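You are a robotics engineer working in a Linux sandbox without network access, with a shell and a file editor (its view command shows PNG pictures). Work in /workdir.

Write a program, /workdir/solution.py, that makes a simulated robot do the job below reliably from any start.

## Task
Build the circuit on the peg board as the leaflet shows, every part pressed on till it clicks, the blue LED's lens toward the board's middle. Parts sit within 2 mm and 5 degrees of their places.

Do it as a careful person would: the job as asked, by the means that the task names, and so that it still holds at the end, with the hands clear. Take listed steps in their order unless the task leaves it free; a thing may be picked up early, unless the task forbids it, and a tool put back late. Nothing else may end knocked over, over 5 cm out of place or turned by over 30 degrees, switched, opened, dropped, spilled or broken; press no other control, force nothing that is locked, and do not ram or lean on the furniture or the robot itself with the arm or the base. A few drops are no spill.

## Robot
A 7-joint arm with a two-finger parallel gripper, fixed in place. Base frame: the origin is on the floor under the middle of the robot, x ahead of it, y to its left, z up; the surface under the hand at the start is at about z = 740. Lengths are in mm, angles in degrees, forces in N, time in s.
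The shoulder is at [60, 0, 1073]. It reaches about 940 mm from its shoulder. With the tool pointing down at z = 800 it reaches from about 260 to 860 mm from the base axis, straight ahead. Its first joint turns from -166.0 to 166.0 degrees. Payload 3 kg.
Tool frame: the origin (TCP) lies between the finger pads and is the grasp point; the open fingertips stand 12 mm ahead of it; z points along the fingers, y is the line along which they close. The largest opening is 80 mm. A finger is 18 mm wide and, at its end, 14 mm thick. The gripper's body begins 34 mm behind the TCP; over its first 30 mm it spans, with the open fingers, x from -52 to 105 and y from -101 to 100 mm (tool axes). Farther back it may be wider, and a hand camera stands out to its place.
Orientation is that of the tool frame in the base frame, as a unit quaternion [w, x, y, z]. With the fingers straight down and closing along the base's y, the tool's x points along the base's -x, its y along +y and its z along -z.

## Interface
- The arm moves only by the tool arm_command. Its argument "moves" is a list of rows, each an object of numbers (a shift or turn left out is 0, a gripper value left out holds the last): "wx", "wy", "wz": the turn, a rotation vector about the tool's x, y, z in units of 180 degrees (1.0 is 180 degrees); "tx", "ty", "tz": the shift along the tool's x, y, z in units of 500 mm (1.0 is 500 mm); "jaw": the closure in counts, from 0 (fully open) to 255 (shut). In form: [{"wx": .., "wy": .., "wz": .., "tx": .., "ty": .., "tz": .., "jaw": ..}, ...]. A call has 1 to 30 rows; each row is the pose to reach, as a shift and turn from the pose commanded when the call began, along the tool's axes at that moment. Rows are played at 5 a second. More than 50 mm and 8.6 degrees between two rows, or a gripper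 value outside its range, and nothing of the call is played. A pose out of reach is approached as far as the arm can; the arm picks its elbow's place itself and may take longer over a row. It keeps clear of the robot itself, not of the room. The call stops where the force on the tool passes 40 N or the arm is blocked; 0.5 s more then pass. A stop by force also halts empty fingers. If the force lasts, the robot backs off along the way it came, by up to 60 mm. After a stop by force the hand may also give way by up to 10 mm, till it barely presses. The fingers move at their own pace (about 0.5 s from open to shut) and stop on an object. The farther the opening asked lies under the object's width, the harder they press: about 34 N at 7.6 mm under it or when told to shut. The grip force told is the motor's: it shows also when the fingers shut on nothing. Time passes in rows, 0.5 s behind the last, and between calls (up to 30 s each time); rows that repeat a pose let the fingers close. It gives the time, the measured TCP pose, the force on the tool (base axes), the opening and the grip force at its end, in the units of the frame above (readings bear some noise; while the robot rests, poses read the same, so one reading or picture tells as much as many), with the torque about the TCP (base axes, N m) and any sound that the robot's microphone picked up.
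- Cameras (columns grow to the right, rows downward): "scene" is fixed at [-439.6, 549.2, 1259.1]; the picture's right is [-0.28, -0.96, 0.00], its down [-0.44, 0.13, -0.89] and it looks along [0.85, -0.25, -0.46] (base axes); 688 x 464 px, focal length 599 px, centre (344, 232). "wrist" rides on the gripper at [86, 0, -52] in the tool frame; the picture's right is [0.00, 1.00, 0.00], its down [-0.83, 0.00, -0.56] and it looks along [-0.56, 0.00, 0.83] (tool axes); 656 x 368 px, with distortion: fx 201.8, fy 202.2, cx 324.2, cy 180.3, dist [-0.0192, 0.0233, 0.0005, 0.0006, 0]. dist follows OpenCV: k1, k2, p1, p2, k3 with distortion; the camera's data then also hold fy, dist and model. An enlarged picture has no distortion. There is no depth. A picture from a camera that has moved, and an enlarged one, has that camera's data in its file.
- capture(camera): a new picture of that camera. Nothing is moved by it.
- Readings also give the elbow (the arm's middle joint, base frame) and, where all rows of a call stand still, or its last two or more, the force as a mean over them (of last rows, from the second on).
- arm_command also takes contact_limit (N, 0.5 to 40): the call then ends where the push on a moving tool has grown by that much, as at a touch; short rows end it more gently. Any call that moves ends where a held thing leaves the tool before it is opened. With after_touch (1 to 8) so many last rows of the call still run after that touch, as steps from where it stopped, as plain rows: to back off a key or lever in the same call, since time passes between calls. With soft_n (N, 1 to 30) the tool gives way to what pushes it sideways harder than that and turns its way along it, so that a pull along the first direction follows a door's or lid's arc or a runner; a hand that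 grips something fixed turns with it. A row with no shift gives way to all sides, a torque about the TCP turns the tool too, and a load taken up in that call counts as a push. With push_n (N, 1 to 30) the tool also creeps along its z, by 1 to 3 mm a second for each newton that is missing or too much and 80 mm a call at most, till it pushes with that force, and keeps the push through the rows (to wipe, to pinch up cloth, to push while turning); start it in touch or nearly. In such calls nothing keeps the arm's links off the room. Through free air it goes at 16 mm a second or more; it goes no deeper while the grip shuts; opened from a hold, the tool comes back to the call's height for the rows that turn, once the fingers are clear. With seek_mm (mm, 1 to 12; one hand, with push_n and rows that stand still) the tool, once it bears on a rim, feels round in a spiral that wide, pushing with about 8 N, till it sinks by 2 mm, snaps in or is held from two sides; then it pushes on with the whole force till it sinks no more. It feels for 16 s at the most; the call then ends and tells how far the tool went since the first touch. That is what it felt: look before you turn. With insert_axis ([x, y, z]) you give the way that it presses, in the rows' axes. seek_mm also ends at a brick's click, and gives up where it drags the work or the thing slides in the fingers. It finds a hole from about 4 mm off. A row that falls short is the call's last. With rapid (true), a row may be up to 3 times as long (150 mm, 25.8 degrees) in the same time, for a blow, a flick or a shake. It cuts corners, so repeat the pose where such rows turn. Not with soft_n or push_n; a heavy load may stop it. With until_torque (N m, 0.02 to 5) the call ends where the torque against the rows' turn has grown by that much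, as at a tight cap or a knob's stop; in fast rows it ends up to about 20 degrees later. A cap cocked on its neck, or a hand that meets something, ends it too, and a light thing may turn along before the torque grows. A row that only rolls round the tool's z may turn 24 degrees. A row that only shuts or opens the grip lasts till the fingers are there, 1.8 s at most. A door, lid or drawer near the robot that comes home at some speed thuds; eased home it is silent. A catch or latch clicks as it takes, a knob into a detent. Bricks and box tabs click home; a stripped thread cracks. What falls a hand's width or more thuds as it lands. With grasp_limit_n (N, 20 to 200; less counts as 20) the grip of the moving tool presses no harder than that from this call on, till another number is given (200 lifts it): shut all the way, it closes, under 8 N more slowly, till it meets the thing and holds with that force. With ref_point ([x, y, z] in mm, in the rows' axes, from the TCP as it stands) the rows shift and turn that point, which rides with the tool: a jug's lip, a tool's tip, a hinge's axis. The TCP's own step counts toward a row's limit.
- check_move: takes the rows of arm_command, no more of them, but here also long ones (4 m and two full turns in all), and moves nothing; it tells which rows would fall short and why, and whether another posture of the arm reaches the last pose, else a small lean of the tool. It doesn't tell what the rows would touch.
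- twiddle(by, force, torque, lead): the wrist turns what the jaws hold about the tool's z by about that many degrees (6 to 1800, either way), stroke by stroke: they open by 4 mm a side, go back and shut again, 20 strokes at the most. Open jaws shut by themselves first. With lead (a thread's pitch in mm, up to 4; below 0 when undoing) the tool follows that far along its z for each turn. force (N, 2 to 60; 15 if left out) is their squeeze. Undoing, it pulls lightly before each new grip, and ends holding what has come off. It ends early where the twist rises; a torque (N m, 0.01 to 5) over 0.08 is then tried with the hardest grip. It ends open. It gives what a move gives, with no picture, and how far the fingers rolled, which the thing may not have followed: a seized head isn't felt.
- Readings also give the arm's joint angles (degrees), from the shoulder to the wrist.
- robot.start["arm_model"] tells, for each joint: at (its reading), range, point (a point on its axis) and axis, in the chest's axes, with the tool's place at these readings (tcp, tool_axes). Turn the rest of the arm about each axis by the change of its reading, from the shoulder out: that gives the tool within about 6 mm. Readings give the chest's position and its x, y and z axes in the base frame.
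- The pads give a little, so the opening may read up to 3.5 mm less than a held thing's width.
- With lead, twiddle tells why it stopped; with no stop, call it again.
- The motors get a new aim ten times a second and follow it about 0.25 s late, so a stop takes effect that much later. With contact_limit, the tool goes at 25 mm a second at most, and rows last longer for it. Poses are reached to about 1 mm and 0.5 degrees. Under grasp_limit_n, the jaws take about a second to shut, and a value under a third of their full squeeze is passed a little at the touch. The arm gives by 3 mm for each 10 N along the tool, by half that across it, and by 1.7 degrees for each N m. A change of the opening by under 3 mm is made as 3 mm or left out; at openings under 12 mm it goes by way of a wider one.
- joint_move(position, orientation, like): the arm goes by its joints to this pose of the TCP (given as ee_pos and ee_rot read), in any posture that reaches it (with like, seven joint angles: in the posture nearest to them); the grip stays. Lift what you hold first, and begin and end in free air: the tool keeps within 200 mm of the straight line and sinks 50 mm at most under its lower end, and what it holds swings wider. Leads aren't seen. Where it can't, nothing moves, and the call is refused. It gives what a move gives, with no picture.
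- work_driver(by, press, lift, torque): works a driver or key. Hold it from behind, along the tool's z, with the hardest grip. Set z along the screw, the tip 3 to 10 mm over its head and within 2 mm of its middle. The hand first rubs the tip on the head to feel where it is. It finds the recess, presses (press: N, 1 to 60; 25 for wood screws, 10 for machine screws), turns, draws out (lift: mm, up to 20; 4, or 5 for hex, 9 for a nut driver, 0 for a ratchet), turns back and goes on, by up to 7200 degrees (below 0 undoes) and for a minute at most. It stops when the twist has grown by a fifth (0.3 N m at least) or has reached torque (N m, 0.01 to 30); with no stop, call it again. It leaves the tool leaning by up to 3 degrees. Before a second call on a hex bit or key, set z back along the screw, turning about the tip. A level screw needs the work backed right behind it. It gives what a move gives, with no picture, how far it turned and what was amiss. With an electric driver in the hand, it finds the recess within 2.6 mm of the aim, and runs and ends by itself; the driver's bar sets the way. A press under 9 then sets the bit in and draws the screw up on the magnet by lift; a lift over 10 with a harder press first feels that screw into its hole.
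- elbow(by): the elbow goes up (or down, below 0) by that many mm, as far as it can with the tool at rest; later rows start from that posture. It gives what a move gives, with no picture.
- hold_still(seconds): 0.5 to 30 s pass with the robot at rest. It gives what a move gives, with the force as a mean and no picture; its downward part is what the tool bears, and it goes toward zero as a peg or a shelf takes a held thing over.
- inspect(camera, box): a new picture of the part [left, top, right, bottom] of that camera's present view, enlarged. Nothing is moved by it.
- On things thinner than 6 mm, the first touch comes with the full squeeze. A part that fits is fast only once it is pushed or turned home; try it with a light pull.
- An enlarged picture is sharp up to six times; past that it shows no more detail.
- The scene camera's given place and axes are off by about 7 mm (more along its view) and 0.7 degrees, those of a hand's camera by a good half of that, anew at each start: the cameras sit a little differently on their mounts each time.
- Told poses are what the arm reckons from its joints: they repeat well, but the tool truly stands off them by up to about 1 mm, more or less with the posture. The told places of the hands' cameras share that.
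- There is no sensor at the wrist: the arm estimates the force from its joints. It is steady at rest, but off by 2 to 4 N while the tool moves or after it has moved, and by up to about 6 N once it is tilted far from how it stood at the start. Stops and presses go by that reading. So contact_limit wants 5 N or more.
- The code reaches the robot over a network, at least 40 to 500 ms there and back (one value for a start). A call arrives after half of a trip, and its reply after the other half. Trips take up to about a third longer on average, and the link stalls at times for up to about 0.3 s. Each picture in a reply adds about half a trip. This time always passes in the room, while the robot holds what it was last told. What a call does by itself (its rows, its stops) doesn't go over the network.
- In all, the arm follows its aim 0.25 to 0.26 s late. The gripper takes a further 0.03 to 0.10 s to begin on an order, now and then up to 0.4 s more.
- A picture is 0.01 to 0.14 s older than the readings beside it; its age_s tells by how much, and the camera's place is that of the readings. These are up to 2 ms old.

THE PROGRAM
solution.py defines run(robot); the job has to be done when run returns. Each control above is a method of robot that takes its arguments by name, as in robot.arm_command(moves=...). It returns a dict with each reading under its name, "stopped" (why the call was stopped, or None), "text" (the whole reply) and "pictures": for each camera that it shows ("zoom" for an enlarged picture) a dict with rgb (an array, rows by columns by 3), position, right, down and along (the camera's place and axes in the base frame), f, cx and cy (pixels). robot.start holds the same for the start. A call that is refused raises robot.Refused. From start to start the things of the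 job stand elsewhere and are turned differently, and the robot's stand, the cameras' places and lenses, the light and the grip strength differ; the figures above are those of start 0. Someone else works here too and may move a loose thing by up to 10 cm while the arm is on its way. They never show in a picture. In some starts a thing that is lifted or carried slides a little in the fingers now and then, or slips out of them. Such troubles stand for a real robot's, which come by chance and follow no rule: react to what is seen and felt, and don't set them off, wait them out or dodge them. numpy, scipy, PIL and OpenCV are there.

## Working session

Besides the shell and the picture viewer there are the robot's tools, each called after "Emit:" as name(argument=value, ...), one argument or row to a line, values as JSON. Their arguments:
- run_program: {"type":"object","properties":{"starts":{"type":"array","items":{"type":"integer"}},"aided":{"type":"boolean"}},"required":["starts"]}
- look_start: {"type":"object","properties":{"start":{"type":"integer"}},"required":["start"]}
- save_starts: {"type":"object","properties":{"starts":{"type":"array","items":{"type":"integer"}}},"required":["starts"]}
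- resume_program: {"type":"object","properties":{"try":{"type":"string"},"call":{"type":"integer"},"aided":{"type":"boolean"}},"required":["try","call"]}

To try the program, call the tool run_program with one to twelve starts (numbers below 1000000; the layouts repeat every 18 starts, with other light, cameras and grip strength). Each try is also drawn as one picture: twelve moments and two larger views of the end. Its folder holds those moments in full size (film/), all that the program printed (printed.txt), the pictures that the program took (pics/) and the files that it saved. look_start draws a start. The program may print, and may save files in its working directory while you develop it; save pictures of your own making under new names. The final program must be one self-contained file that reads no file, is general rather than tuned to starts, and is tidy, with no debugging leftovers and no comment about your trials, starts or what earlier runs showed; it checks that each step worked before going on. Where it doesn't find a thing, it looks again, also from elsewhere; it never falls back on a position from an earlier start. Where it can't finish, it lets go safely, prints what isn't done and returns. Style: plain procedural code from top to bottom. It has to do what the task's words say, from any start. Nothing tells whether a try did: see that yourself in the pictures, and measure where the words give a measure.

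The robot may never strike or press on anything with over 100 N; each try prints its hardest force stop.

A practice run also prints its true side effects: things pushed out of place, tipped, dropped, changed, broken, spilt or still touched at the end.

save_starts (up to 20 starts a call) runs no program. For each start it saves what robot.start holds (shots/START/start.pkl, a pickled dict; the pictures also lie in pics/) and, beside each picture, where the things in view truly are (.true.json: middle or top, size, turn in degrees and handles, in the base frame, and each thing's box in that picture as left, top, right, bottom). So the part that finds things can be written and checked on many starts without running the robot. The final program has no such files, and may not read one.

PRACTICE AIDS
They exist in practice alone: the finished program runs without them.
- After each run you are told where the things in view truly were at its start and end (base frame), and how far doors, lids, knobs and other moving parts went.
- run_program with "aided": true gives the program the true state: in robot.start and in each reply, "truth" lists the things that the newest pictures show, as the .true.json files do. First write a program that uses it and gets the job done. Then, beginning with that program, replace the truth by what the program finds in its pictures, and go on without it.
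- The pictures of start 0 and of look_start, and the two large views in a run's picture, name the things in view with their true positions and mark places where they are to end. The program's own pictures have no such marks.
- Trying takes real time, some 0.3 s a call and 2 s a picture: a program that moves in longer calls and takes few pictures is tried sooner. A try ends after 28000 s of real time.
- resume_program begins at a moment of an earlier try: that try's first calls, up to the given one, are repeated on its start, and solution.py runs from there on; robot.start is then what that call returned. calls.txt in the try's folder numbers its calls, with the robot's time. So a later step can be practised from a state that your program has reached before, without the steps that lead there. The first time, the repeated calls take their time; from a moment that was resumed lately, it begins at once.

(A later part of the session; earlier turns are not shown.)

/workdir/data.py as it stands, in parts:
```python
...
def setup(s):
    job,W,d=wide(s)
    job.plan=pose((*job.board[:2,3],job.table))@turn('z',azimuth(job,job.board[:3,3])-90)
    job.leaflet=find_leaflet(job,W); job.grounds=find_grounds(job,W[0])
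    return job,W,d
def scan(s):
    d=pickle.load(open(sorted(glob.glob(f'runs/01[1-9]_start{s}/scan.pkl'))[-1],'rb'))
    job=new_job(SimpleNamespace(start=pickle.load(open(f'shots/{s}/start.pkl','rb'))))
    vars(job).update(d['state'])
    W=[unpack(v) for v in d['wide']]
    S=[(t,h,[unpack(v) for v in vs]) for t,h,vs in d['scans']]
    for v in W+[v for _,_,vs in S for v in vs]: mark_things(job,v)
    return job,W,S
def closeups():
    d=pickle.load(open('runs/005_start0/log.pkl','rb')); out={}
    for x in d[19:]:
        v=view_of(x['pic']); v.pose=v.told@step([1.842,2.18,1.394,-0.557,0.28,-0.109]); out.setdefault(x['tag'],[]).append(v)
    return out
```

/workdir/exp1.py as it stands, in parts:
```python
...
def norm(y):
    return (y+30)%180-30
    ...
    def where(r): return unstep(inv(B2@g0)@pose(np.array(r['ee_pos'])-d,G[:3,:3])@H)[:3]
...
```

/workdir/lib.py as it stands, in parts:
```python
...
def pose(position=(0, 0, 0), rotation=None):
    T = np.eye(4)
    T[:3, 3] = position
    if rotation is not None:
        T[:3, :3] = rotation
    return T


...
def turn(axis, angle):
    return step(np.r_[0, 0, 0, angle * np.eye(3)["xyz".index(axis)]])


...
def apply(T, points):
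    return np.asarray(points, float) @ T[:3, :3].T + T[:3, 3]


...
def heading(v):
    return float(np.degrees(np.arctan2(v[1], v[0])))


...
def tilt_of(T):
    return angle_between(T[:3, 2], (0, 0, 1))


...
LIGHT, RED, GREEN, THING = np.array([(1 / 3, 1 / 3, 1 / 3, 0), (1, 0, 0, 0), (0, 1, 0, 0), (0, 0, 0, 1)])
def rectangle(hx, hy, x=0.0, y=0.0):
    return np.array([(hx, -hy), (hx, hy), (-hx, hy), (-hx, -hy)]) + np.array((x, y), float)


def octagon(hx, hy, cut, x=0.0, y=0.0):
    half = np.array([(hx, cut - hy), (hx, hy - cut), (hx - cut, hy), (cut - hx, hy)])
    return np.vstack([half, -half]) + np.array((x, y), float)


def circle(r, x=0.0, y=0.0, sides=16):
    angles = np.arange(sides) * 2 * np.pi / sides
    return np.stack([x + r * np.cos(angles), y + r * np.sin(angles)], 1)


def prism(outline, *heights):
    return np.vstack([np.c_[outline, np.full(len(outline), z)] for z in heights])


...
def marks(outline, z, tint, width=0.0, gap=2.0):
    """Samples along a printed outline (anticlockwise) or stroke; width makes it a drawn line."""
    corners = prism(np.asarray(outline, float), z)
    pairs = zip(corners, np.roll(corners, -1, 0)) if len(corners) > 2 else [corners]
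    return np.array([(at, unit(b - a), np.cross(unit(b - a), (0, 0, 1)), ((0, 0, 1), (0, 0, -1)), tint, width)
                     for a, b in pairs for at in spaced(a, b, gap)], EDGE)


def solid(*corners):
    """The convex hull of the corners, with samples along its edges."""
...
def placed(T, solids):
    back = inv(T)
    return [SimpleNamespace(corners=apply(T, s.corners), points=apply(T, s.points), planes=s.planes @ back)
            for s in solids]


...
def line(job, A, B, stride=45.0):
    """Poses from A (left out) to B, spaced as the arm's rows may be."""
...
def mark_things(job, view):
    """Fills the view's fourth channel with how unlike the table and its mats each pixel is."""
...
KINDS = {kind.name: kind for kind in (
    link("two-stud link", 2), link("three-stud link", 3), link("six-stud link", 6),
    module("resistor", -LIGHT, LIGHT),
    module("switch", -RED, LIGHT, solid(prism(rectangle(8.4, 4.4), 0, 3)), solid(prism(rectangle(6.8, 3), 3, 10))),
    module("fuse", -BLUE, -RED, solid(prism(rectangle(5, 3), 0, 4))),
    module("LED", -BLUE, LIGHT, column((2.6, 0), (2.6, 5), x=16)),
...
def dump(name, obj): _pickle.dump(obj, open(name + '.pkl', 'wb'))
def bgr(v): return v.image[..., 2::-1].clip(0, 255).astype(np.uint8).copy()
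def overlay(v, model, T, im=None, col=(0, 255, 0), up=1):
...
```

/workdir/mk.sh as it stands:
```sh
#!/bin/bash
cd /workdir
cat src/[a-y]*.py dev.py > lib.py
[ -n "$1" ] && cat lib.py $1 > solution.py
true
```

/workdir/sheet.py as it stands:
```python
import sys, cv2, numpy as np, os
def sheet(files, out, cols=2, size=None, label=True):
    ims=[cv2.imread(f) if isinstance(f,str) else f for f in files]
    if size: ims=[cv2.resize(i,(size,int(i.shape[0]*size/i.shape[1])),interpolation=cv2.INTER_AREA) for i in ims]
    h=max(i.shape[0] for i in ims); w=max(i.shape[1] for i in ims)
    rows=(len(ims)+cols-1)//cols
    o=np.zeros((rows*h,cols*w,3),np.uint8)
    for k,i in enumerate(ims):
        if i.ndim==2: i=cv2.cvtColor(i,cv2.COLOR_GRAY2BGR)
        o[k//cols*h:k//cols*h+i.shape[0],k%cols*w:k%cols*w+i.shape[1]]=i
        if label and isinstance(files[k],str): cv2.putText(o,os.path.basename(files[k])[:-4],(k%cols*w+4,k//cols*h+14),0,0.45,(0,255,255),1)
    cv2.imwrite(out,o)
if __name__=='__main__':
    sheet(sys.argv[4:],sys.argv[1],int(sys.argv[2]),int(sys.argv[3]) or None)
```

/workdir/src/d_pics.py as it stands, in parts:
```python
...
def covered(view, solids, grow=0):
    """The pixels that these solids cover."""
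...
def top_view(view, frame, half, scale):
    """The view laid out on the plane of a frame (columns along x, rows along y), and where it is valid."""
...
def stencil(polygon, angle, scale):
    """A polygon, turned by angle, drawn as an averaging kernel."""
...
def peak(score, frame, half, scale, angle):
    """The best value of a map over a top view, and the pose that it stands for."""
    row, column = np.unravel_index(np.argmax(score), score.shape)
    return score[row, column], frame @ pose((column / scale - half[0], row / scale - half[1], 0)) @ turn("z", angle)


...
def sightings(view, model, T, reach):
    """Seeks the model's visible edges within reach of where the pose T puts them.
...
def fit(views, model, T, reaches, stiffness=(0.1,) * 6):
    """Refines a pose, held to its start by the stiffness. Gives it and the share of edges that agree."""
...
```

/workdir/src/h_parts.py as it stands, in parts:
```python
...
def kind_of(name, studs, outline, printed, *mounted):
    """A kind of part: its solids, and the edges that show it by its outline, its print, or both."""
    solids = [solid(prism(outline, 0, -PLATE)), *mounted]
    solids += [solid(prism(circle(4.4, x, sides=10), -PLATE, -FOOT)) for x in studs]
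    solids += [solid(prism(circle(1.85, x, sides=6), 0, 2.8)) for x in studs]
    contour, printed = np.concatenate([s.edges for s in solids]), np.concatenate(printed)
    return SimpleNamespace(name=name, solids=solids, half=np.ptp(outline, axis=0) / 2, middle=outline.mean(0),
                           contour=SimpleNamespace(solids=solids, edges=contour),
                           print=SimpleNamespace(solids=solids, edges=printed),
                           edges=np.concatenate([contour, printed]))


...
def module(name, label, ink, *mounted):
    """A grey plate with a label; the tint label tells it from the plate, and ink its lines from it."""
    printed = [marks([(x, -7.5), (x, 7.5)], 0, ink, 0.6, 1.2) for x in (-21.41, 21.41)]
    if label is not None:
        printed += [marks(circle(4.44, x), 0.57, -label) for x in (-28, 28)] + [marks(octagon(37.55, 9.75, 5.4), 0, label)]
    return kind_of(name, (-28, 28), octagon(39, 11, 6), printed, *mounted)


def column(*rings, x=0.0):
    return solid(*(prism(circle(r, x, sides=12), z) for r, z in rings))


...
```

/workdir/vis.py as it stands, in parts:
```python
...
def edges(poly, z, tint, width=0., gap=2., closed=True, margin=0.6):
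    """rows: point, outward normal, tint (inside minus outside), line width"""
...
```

View /workdir/view/a.png

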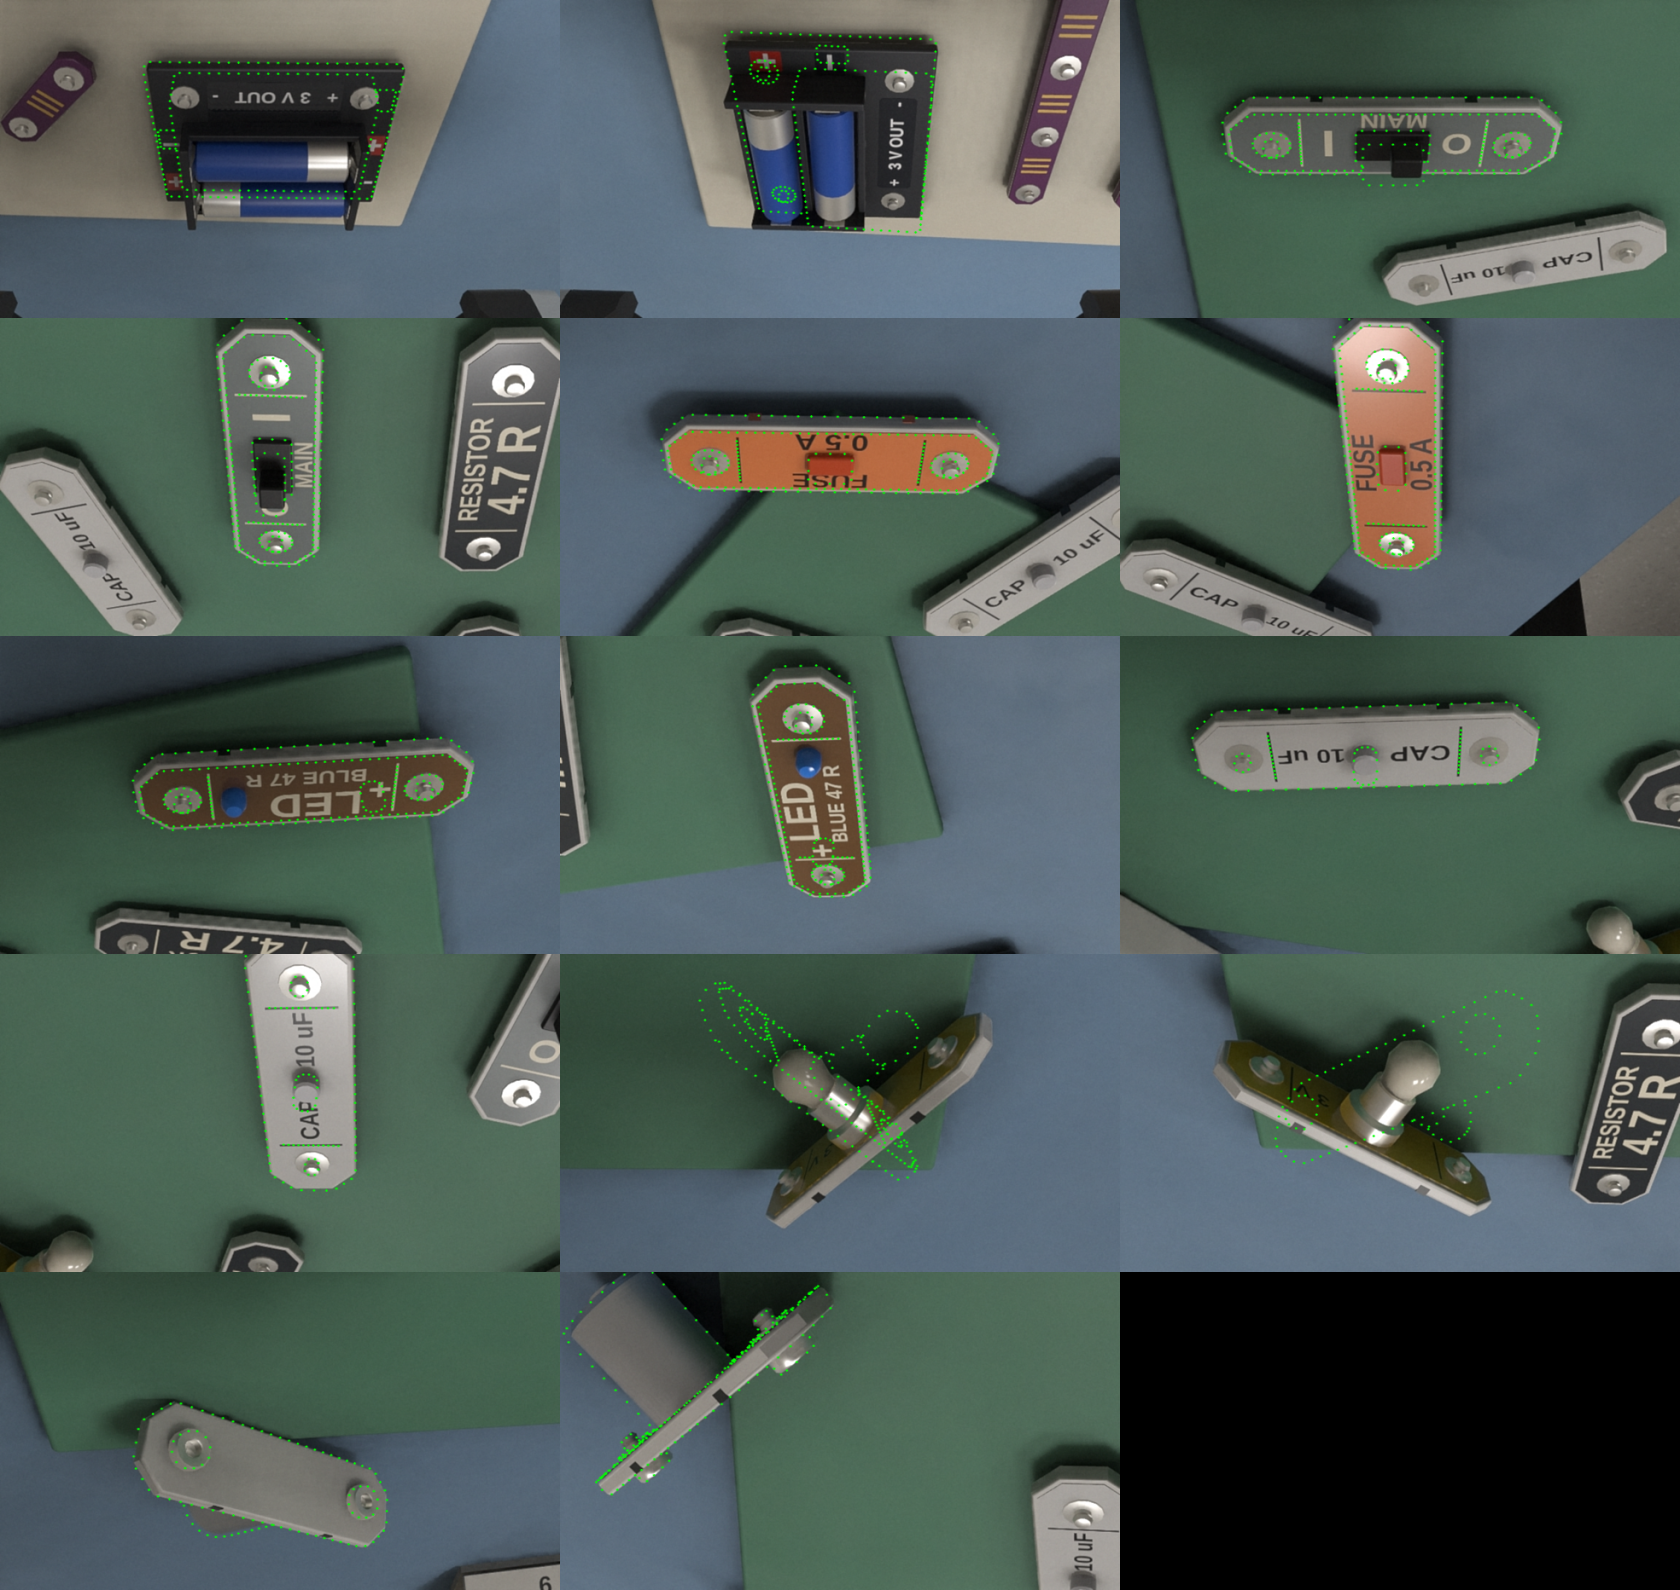

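```bash
cd /workdir && cat > t9.py <<'EOF'
from data import *
C=closeups(); j0,W0,_=setup(0)
for k in C:
    for v in C[k]: mark_things(j0,v)
P=pickle.load(open('/tmp/cl.pkl','rb'))
names=dict(bat='battery',six='six-stud link',three='three-stud link',two='two-stud link',switch='switch',fuse='fuse',res='resistor',led='LED',cap='capacitor',lamp='lamp',motor='motor')
def cost(vs,model,T,reach=1.2):
    tot=0;n=0
    for v in vs:
        p,pl,sc,N=sightings(v,model,T,reach)
        m=(pl*apply(inv(v.pose)@T,p)).sum(1)
        tot+=np.minimum(np.abs(m),.8).sum()+.8*(N-len(p)); n+=N
    return tot/n
from scipy.optimize import minimize
Ts={k:fit(C[k],KINDS[names[k]].print,P[k],(1.5,.8,.5))[0] for k in ('switch','fuse','res','cap','six','three','two')}
for k in Ts: print(k,Ts[k][:3,3],tilt_of(Ts[k]))
def mod(x):
    hx,hy,c,top,bot=x
    s=[solid(prism(octagon(hx,hy,c),top,bot))]
    return SimpleNamespace(solids=s,edges=s[0].edges)
f=lambda x:np.mean([cost(C[k],mod(x),Ts[k]) for k in ('switch','fuse','res','cap')])
r=minimize(f,[39,11,6,0,-4.2],method='Nelder-Mead',options=dict(initial_simplex=np.array([39,11,6,0,-4.2])+np.vstack([np.zeros(5),.5*np.eye(5)]),maxfev=200)); print(r.x,r.fun,f([39,11,6,0,-4.2]))
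def lk(x,L):
    hx,hy,c,top,bot=x
    s=[solid(prism(octagon(L+hx,hy,c),top,bot))]
    return SimpleNamespace(solids=s,edges=s[0].edges)
f=lambda x:np.mean([cost(C[k],lk(x,L),Ts[k]) for k,L in (('six',70),('three',28),('two',14))])
x0=np.array([7.1,6.5,3.5,0,-4.2])
r=minimize(f,x0,method='Nelder-Mead',options=dict(initial_simplex=x0+np.vstack([np.zeros(5),.5*np.eye(5)]),maxfev=200)); print(r.x,r.fun,f(x0))
# battery
K=KINDS['battery']
T=P['bat']@pose((0,41,0))@turn('z',180)
T,sh=fit(C['bat'],K,T,(5,3,2,1,.6)); print(T[:3,3],tilt_of(T),sh)
P['bat']=T
ims=[overlay(v,K,T) for v in C['bat']]
K=KINDS['lamp']
best=max((fit(C['lamp'],K,pose((652,233,757))@turn('z',a)@turn('x',100)@pose((0,0,d)),(10,8,5,3,2,1,.6)) for a in range(0,360,20) for d in (-10,0)),key=lambda f:f[1]); T=best[0]; print(T[:3,3],tilt_of(T),best[1]); P['lamp']=T
ims+=[overlay(v,K,T) for v in C['lamp']]
sheet(ims,'view/a.png',3)
P.update(Ts); pickle.dump(P,open('/tmp/cl2.pkl','wb'))
EOF
python t9.py
```

```text
switch [674.96  68.15 753.82] 0.595366012749543
fuse [617.66 -61.13 750.64] 0.8411715521023472
res [565.32 102.99 754.03] 0.358586206757051
cap [681.09 129.53 753.74] 0.17801752446189442
six [249.72 557.55 753.95] 1.5335359865561742
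three [195.   484.56 753.91] 0.4456341919798687
two [147.37 409.66 753.88] 0.7714874539704805
[38.92 11.24  6.28 -0.45 -3.45] 0.14322848096168367 0.26675747968804375
[ 7.19  6.49  3.81 -0.44 -4.09] 0.14265743211377202 0.21184873142645863
[253.5  626.52 753.48] 2.6545387350802945 0.5353319057815846
[651.98 244.13 757.99] 103.9086951272856 0.6748582230623819
```

View /workdir/view/a.png

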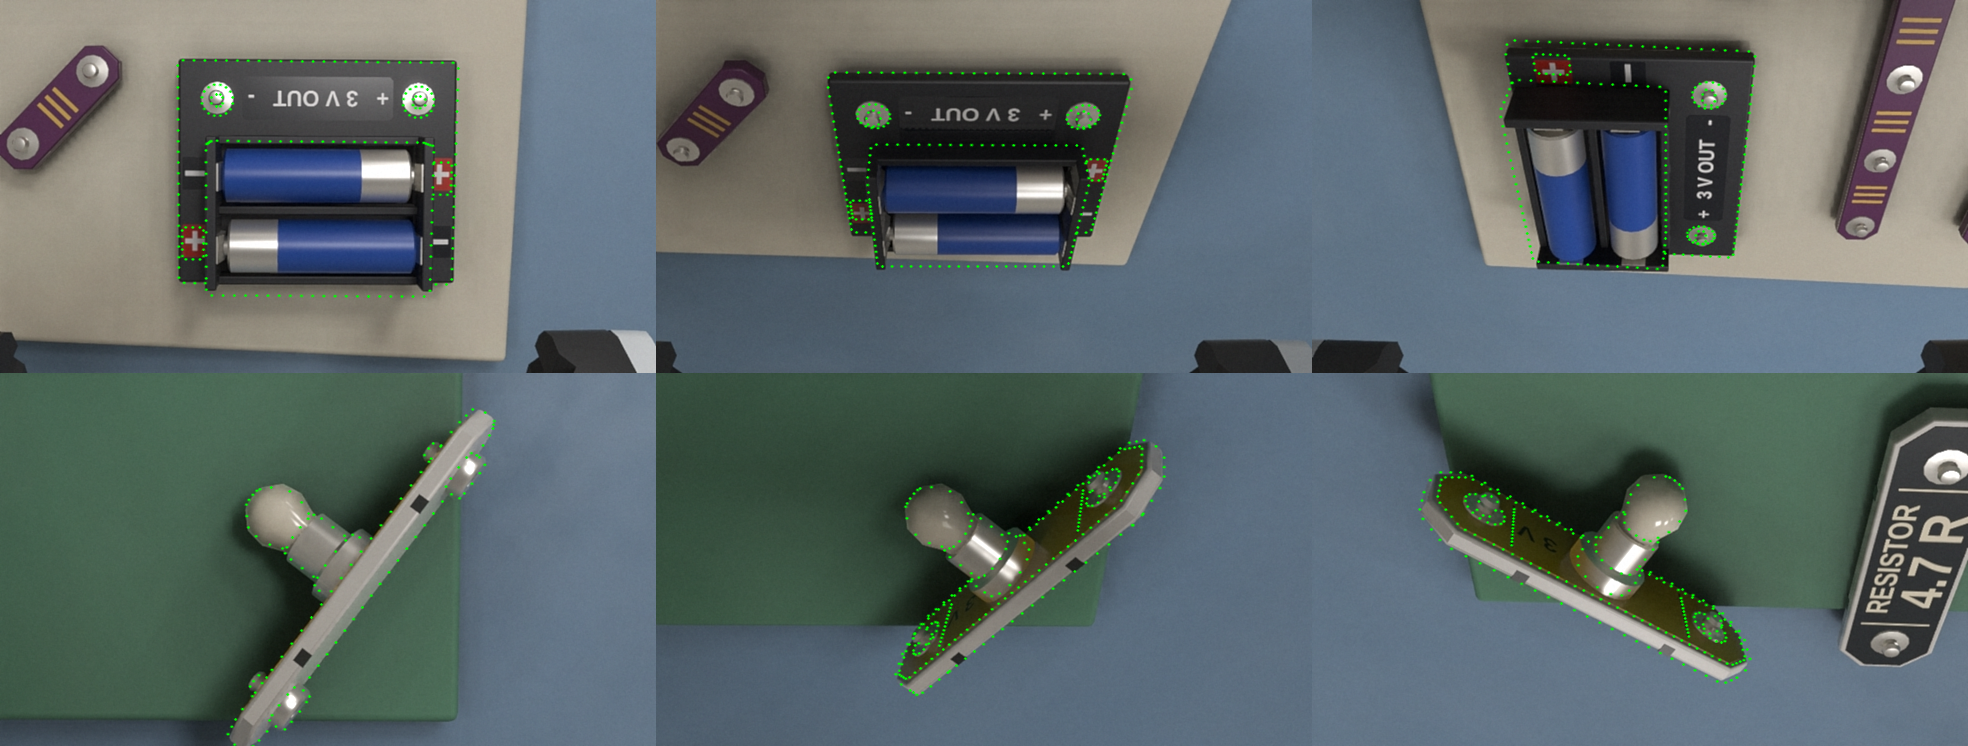

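```bash
cd /workdir && cat > t10.py <<'EOF'
exec(open('t9.py').read().split('Ts=')[0])
P=pickle.load(open('/tmp/cl2.pkl','rb'))
T=P['bat']; T=pose((*T[:2,3],753.85))@turn('z',heading(T[:3,0]))
K=KINDS['battery']
W=SimpleNamespace(solids=K.solids,edges=K.print.edges[:32])
T,sh=fit(C['bat'],W,T,(1.5,.8,.5),(.1,.1,.1,100,.1,.1)); print(T[:3,3],tilt_of(T),sh)
ims=[top_view(v,T@pose((0,20,0)),(45,40),6)[0][::-1,:,2::-1].astype(np.uint8).copy() for v in C['bat']]
for im in ims:
    im[:]=np.clip(im*1.6,0,255)
    for x in range(-40,41,10): cv2.line(im,((x+45)*6,0),((x+45)*6,8),(0,255,0)); cv2.line(im,((x+45)*6,472),((x+45)*6,480),(0,255,0))
    for y in range(-10,60,10): cv2.line(im,(0,(60-y)*6),(8,(60-y)*6),(0,255,0))
sheet(ims,'view/a.png',3)
def bat(x):
    hx,y0,y1,wx,w0,w1,h,c0,c1,ch=x
    s=[solid(prism(rectangle(hx,(y1-y0)/2,0,(y0+y1)/2),-.4,-3.7))]+[solid(prism(rectangle(1.3,(w1-w0)/2,sg*(wx-1.3),(w0+w1)/2),0,h)) for sg in(1,-1)]+[solid(prism(rectangle(27,(w1-w0)/2-.5,0,(w0+w1)/2),0,7),prism(rectangle(26,(c1-c0)/2,0,(c0+c1)/2),ch))]
    return SimpleNamespace(solids=s,edges=np.concatenate([a.edges for a in s]))
x0=np.array([39,-11,52,29.6,11,51,14.5,18,44,14])
f=lambda x:cost(C['bat'],bat(x),T,2)
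r=minimize(f,x0,method='Nelder-Mead',options=dict(initial_simplex=x0+np.vstack([np.zeros(10),.8*np.eye(10)]),maxfev=500)); print(r.x,r.fun,f(x0))
job,Wd,S=scan(6); vs=S[7][2]
K=KINDS['motor']
def mot(x):
    return module('m',-LIGHT,LIGHT,column((x[0],0),(x[0],x[1])))
T6=max((fit(vs,K.contour,pose(p)@turn('z',a)@turn('x',100),(10,8,5,3,2,1,.6)) for a in range(0,360,30) for p in [(735,255,757),(745,235,757),(725,275,757),(750,270,757)]),key=lambda f:f[1]); print(T6[0][:3,3],tilt_of(T6[0]),T6[1])
for r_ in (9.5,10,10.5,11):
    print(r_,[round(cost(C['motor'],m.contour,fit(C['motor'],m.contour,P['motor'],(2,1,.6))[0]),3) for m in (mot((r_,h)) for h in (23,24,25,26,27))])
EOF
sed -i 's/solids = \[solid(prism(outline, 0, -PLATE)), \*mounted\]/solids = [solid(prism(outline, -0.4, 0.5 - PLATE)), *mounted]/' src/h_parts.py && ./mk.sh && python t10.py
```

```text
[253.17 626.01 753.6 ] 0.05244107995809816 0.9791666666666666
[ 38.56 -10.43  52.04  29.39  11.41  50.77  13.25  18.98  44.46  14.33] 0.26085395831067 0.5259630398456485
[734.56 261.63 756.73] 95.48891680207502 0.6781609195402298
9.5 [np.float64(0.367), np.float64(0.344), np.float64(0.336), np.float64(0.355), np.float64(0.365)]
10 [np.float64(0.365), np.float64(0.339), np.float64(0.361), np.float64(0.364), np.float64(0.366)]
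10.5 [np.float64(0.383), np.float64(0.372), np.float64(0.391), np.float64(0.389), np.float64(0.398)]
11 [np.float64(0.407), np.float64(0.4), np.float64(0.409), np.float64(0.406), np.float64(0.411)]
```

View /workdir/view/a.png

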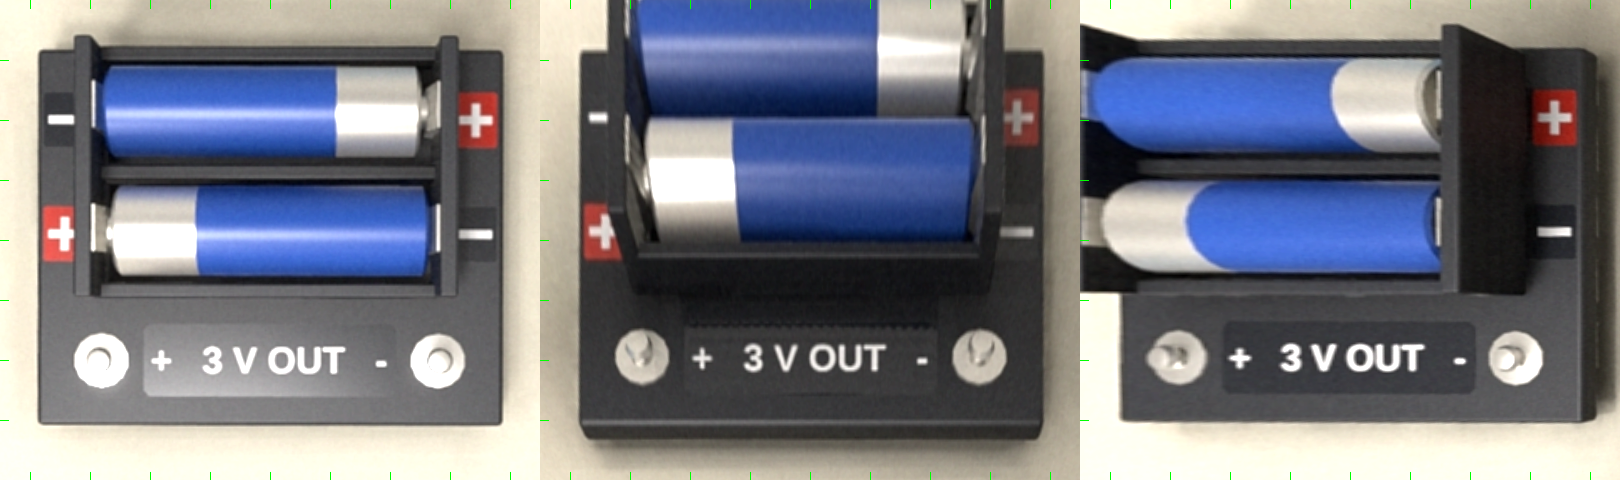

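```bash
cd /workdir && cat > src/h_parts.py <<'EOF'


# ---------------------------------------------------------------- the parts
# A part's frame lies on its top face midway between its end studs, x along the row of studs.

PLATE, FOOT = 4.2, 7.35  # the plate's underside, and the sockets' rims, below the top face


def kind_of(name, studs, outline, printed, *mounted):
    """A kind of part: its solids, and the edges that show it by its contour, its print, or both."""
    solids = [solid(prism(outline, -0.4, 0.5 - PLATE)), *mounted]
    solids += [solid(prism(circle(4.4, x, sides=10), 0.5 - PLATE, -FOOT)) for x in studs]
    solids += [solid(prism(circle(1.85, x, sides=6), -0.4, 2.8)) for x in studs]
    contour, printed = np.concatenate([s.edges for s in solids]), np.concatenate(printed)
    return SimpleNamespace(name=name, solids=solids, half=np.ptp(outline, axis=0) / 2, middle=outline.mean(0),
                           contour=SimpleNamespace(solids=solids, edges=contour),
                           print=SimpleNamespace(solids=solids, edges=printed),
                           edges=np.concatenate([contour, printed]))


def link(name, count):
    studs = 28 * (np.arange(count) - (count - 1) / 2)
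    printed = [marks(circle(4.48, x), 0.3, GREEN) for x in studs]
    printed += [marks([(x + d, -3.5), (x + d, 3.5)], 0, GREEN, 1.0, 1.2) for x in studs[:-1] for d in (11, 14, 17)]
    return kind_of(name, studs, octagon(studs[-1] + 7.1, 6.5, 3.7), printed)


def module(name, label, ink, *mounted):
    """A grey plate with a label; the tint label tells that from the plate, and ink its lines from it."""
    printed = [marks([(x, -7.5), (x, 7.5)], 0, ink, 0.6, 1.2) for x in (-21.41, 21.41)]
    if label is not None:
        printed += [marks(circle(4.44, x), 0.57, -label) for x in (-28, 28)] + [marks(octagon(37.55, 9.75, 5.4), 0, label)]
    return kind_of(name, (-28, 28), octagon(38.9, 11.1, 6.2), printed, *mounted)


def column(*rings, x=0.0):
    return solid(*(prism(circle(r, x, sides=12), z) for r, z in rings))


BLUE = np.array((0, 0, 1, 0))
KINDS = {kind.name: kind for kind in (
    link("two-stud link", 2), link("three-stud link", 3), link("six-stud link", 6),
    module("resistor", -LIGHT, LIGHT),
    module("switch", -RED, LIGHT, solid(prism(rectangle(8.4, 4.4), 0, 2.5)), solid(prism(rectangle(6.8, 3), 2.5, 9))),
    module("fuse", -BLUE, -RED, solid(prism(rectangle(5, 3), 0, 4))),
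    module("LED", -BLUE, LIGHT, column((2.6, 0), (2.6, 5), x=16)),
    module("capacitor", None, -LIGHT, column((2.6, 0), (2.6, 6))),
    module("lamp", -BLUE, -RED, column((6.5, 0), (6.5, 4.5)), column((5, 4.5), (5, 13)),
           column((3.8, 13), (5.7, 18), (5.4, 22), (2.5, 25))),
    module("motor", -LIGHT, LIGHT, column((9.9, 0), (9.9, 24.5))),
    kind_of("battery", (-28, 28), rectangle(38.6, 31.2, 0, 20.7),
            [marks(circle(4.44, x), 0.57, LIGHT) for x in (-28, 28)]
            + [marks(rectangle(3.4, 4.6, x, y), 0, RED) for x, y in ((-34.5, 21.2), (34.5, 40.2))],
            solid(prism(rectangle(29.4, 19.6, 0, 31), 0, 7), prism(rectangle(29.4, 13, 0, 31.5), 14.3)),
            *(solid(prism(rectangle(1.3, 19.7, x, 31), 0, 13.3)) for x in (-28.1, 28.1))))}
EOF
./mk.sh; cat > t7.py <<'EOF'
from data import *
ims=[]
for s in (9,12,13,15,17):
    job,W,S=scan(s)
    for t,h,vs in S[-3:]:
        ims+=[bgr(vs[0]),(vs[0].image[...,3]*np.where(vs[0].known,1,.5)).astype(np.uint8)]
sheet(ims,'view/a.png',6,320)
EOF
python t7.py
```

```text
(no output)
```

View /workdir/view/a.png

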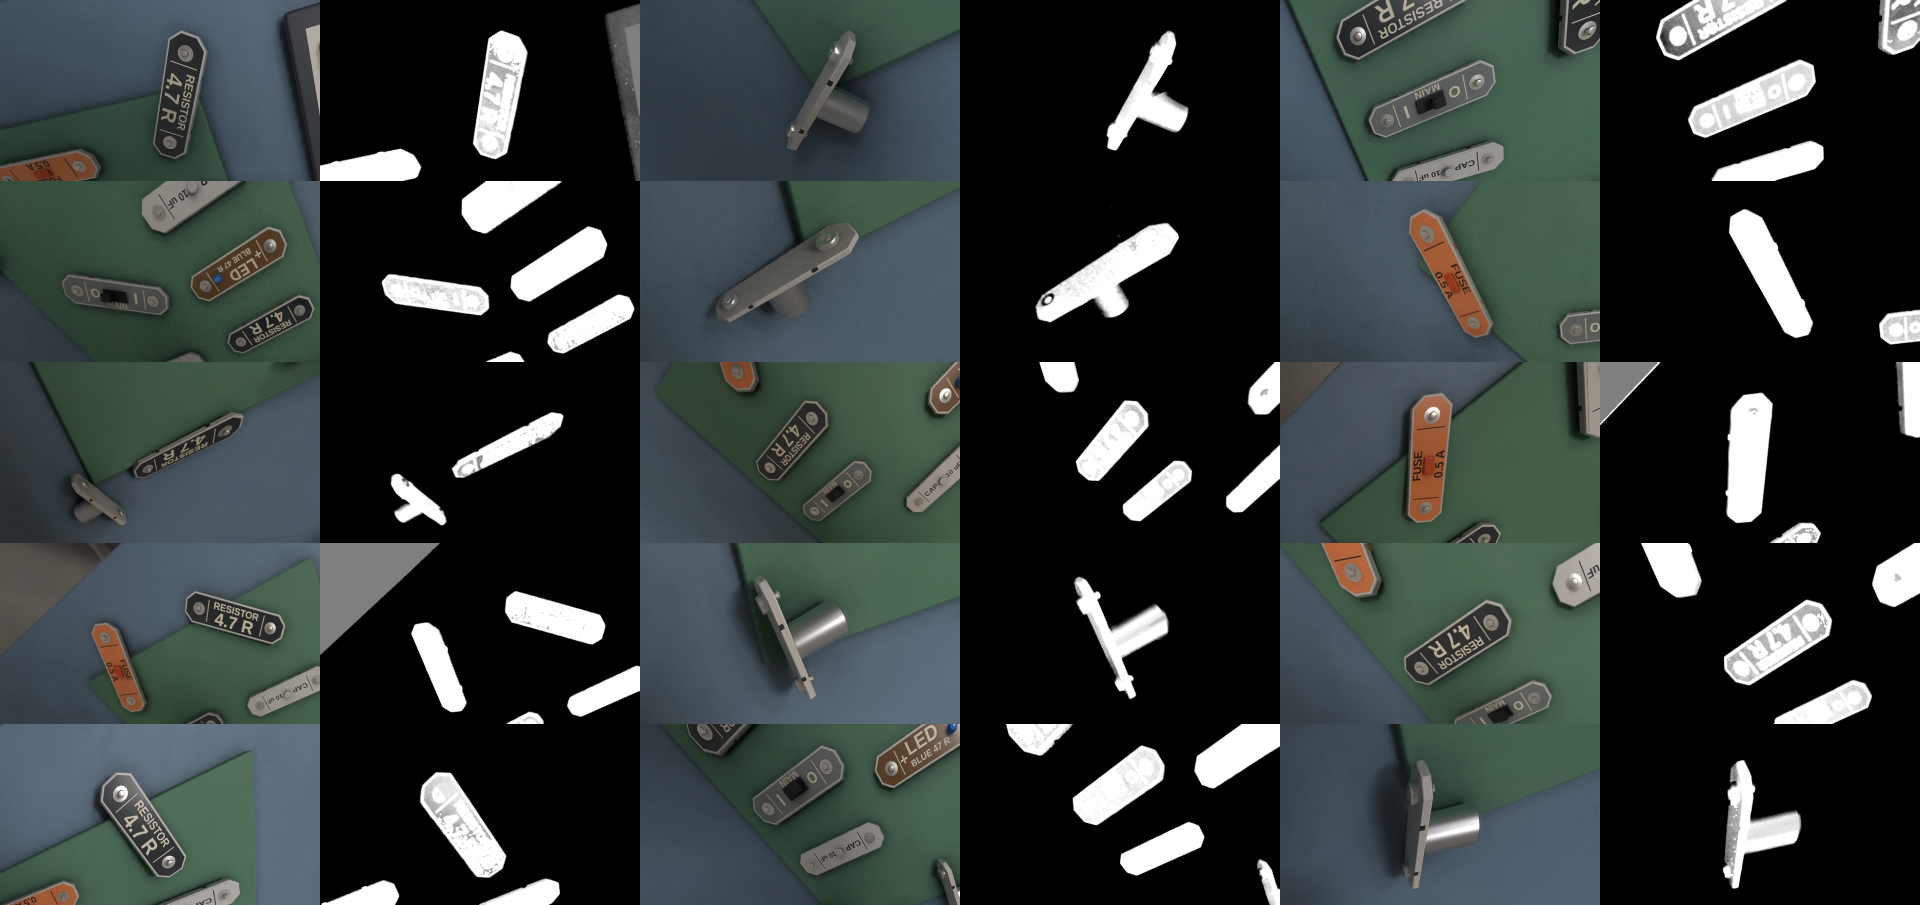

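```bash
cd /workdir && cat > src/i_find.py <<'EOF'


# ---------------------------------------------------------------- finding the loose parts


def solids_of(parts):
    return [s for part in parts for s in placed(part.pose, part.kind.solids)]


def unexplained(views, solids, frame, half, scale):
    """A top view of what no given solid accounts for: 1 where all views show a thing, -1 where one shows none."""
    layers = []
    for view in views:
        open_to_view = view.known & ~covered(view, solids, round(2 * view.f / (view.pose[2, 3] - frame[2, 3])))
        layer = SimpleNamespace(**{**vars(view), "image": view.image[..., 3] / 127.5 - 1, "clear": np.float32(open_to_view)})
        image, valid = top_view(layer, frame, half, scale)
        layers.append(np.where(valid, image, np.nan))
    return np.nan_to_num(np.fmin.reduce(layers))


def evidence(views, kind, T):
    """How many of the kind's edges show at this pose, and how many should."""
    found = [sightings(view, kind, T, 0.6) for view in views]
    return sum(len(f[0]) for f in found), sum(f[3] for f in found)


def guesses(shown, frame, half, scale):
    """Kinds and rough poses that might account for a blob in a top view."""
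    bars = {}
    for size in {kind.size for kind in KINDS.values()} | {ON_EDGE}:
        filled, T = max((peak(cv2.filter2D(shown, -1, stencil(rectangle(*size), angle, scale), borderType=cv2.BORDER_CONSTANT),
                              frame, half, scale, angle) for angle in range(0, 180, 5)), key=lambda p: p[0])
        if filled > 0.45:
            bars[size] = T
    for kind in KINDS.values():
        for roll, flip in kind.stances:
            size = ON_EDGE if 60 < abs(roll) < 120 and kind.half[1] > 10 else kind.size
            if size in bars and size[0] > 0.6 * max(bars)[0]:
                yield kind, bars[size] @ turn("z", flip) @ turn("x", roll) @ pose((0, -kind.middle[1], 2))


def recognise(job, views, target, half):
    """Adds the parts that the views show whole around the target, and that are not yet known."""
    frame, half, scale = pose((*target[:2], job.table + 9)), np.full(2, norm(half)), 0.5
    dismissed = np.zeros((int(2 * half[0] * scale),) * 2, bool)
    while True:
        shown = unexplained(views, solids_of(job.loose), frame, half, scale)
        blobs = cv2.morphologyEx(np.uint8((shown > 0) & ~dismissed), cv2.MORPH_OPEN, np.ones((2, 2)))
        count, labels, sizes, _ = cv2.connectedComponentsWithStats(blobs)
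        if count < 2 or sizes[1:, 4].max() < 200 * scale ** 2:
            return
        blob = cv2.dilate(np.uint8(labels == 1 + np.argmax(sizes[1:, 4])), np.ones((3, 3))) > 0
        ranked = []
        for kind, rough in guesses(np.where(blob, shown, np.minimum(shown, 0)), frame, half, scale):
            T = fit(views, kind.contour, rough, (7, 4, 2), (0.1, 0.1, 0.3, 0.2, 0.5, 0.1))[0]
            T = fit(views, kind, T, (2, 1, 0.6))[0]
            agreed, sought = evidence(views, kind, T)
            ranked.append((2 * agreed - sought, agreed / max(sought, 1), kind, T))
        ranked.sort(key=lambda r: -r[0])
        yield ranked, blob
        if ranked and ranked[0][1] > 0.6:
            job.loose.append(SimpleNamespace(kind=ranked[0][2], pose=ranked[0][3], views=views))
        else:
            dismissed |= blob
EOF
python - <<'EOF'
s=open('/workdir/src/h_parts.py').read()
s=s.replace("def kind_of(name, studs, outline, printed, *mounted):","def kind_of(name, stances, studs, outline, printed, *mounted):")
s=s.replace("return SimpleNamespace(name=name, solids=solids, half=np.ptp(outline, axis=0) / 2, middle=outline.mean(0),","half = np.ptp(outline, axis=0) / 2\n    return SimpleNamespace(name=name, stances=stances, solids=solids, half=half, size=tuple(half), middle=outline.mean(0),")
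s=s.replace("return kind_of(name, studs, octagon","return kind_of(name, list(product((0, 45, -45, 100, -100, 180), [0])), studs, octagon")
s=s.replace('return kind_of(name, (-28, 28), octagon(38.9','stances = [(0, 0)] + {"LED": [(0, 180)], "resistor": [(180, 0)], "lamp": [(100, 0), (100, 180)], "motor": [(100, 0), (100, 180)]}.get(name, [])\n    return kind_of(name, stances, (-28, 28), octagon(38.9')
s=s.replace('kind_of("battery", (-28','kind_of("battery", list(product([0], (0, 90, 180, 270))), (-28')
s=s.replace("PLATE, FOOT = 4.2","ON_EDGE = (38.9, 3.5)\nPLATE, FOOT = 4.2")
open('/workdir/src/h_parts.py','w').write(s)
EOF
./mk.sh; cat > t11.py <<'EOF'
from data import *
for s in map(int,sys.argv[1:]):
    job,W,S=scan(s); job.loose=[]
    t0=time.time()
    for i,(t,h,vs) in enumerate(S):
        for ranked,blob in recognise(job,vs,t,h):
            print(s,i,blob.sum()*4,' | '.join(f"{k.name[:6]} {m} {sh:.2f} t{tilt_of(T):.0f}" for m,sh,k,T in ranked[:4]), ranked[0][3][:3,3].round() if ranked else '')
    print(s,len(job.loose),time.time()-t0)
EOF
python t11.py 6
```

```text
6 0 2468 three- 64 0.78 t179 | three- 62 0.78 t148 | three- -4 0.49 t2 | three- -6 0.49 t1 [196. 611. 749.]
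6 0 1784 two-st -16 0.39 t173 | two-st -23 0.35 t104 | two-st -60 0.31 t47 | two-st -63 0.31 t3 [234. 706. 743.]
6 0 1512 lamp -47 0.35 t97 | motor -58 0.32 t97 | lamp -93 0.40 t106 | motor -163 0.31 t106 [184. 685. 750.]
6 0 1180 lamp -4 0.49 t124 | motor -41 0.37 t123 | motor -132 0.28 t102 | lamp -155 0.25 t102 [ 63. 585. 744.]
6 0 1132 two-st 150 0.93 t1 | two-st 150 0.93 t5 | two-st 42 0.78 t175 | two-st -1 0.49 t145 [116. 630. 754.]
6 0 1084 lamp -40 0.37 t111 | motor -48 0.35 t111 | lamp -91 0.37 t97 | motor -112 0.34 t97 [156. 654. 746.]
6 0 716  
6 0 580  
6 0 508  
6 1 4388 resist 22 0.59 t160 | capaci 1 0.50 t20 | three- -33 0.35 t174 | three- -67 0.35 t91 [258. 711. 749.]
6 1 2832 six-st 592 1.00 t3 | six-st 590 1.00 t1 | six-st 590 1.00 t1 | six-st 221 1.00 t179 [204. 664. 754.]
6 1 1356 three- 256 0.96 t1 | three- 256 0.96 t2 | three- 254 0.95 t4 | three- 86 0.88 t173 [144. 663. 754.]
6 1 1184 two-st 24 0.65 t176 | two-st 6 0.52 t3 | two-st 4 0.53 t134 | two-st -30 0.41 t41 [320. 673. 749.]
6 1 612  
6 1 544  
6 2 772  
6 2 792 two-st 150 0.93 t0 | two-st 150 0.93 t1 | two-st 150 0.93 t0 | two-st 49 0.82 t161 [157. 483. 754.]
6 3 4432 resist 26 0.60 t180 | capaci 4 0.51 t13 | lamp -26 0.42 t111 | three- -32 0.36 t157 [257. 711. 747.]
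6 3 1812 three- -61 0.23 t175 | three- -83 0.17 t102 | lamp -92 0.22 t98 | motor -101 0.19 t102 [245. 732. 757.]
6 3 444  
6 4 740  
6 4 704  
6 5 2276 capaci 176 1.00 t1 | resist 128 1.00 t180 | lamp 42 0.67 t146 | motor 28 0.61 t144 [676. 215. 754.]
6 5 2248 resist 414 1.00 t1 | switch 414 1.00 t1 | LED 414 1.00 t1 | LED 412 1.00 t1 [602. 293. 754.]
6 5 2148 resist 416 1.00 t0 | switch 416 1.00 t0 | LED 416 1.00 t0 | LED 412 1.00 t0 [655. 158. 754.]
6 5 2152 resist 412 1.00 t1 | switch 412 1.00 t1 | LED 412 1.00 t1 | LED 410 1.00 t1 [599. 142. 754.]
6 5 2152 resist 404 0.99 t0 | switch 404 0.99 t0 | LED 404 0.99 t0 | LED 401 0.99 t0 [564. 257. 754.]
6 5 1936 capaci 136 1.00 t2 | resist 95 1.00 t174 | lamp 93 0.99 t171 | motor 60 0.81 t165 [525. 221. 754.]
6 5 1148 motor 27 0.78 t102 | lamp 25 0.75 t102 | three- 13 0.61 t125 | three- 13 0.61 t175 [585.  78. 759.]
6 6 1556 three- -38 0.33 t173 | three- -58 0.27 t123 | lamp -80 0.26 t117 | motor -83 0.25 t123 [460. 201. 757.]
6 7 1476 motor 99 0.79 t94 | lamp 77 0.73 t95 | lamp -43 0.45 t86 | motor -194 0.28 t94 [734. 262. 758.]
6 7 984  
6 8 564 two-st -18 0.38 t176 | two-st -27 0.34 t119 | two-st -82 0.22 t102 | two-st -85 0.26 t30 [591.  60. 747.]
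6 8 524  
6 15 12.128426313400269
```

```bash
cd /workdir && cat > t12.py <<'EOF'
from data import *
job,W,S=scan(int(sys.argv[1])); ims=[]
for i in map(int,sys.argv[2:]):
    t,h,vs=S[i]
    sh=unexplained(vs,[],pose((*t[:2],job.table+9)),np.full(2,norm(h)),.5)
    ims+=[(v.image[...,3]*np.where(v.known,1,.5)).astype(np.uint8) for v in vs]+[cv2.resize(((sh+1)*127).astype(np.uint8),(370,370),interpolation=0)]
sheet([cv2.resize(i,(int(i.shape[1]*280/i.shape[0]),280)) for i in ims],'view/a.png',3)
EOF
python t12.py 6 0 2 3 6
```

```text
(no output)
```

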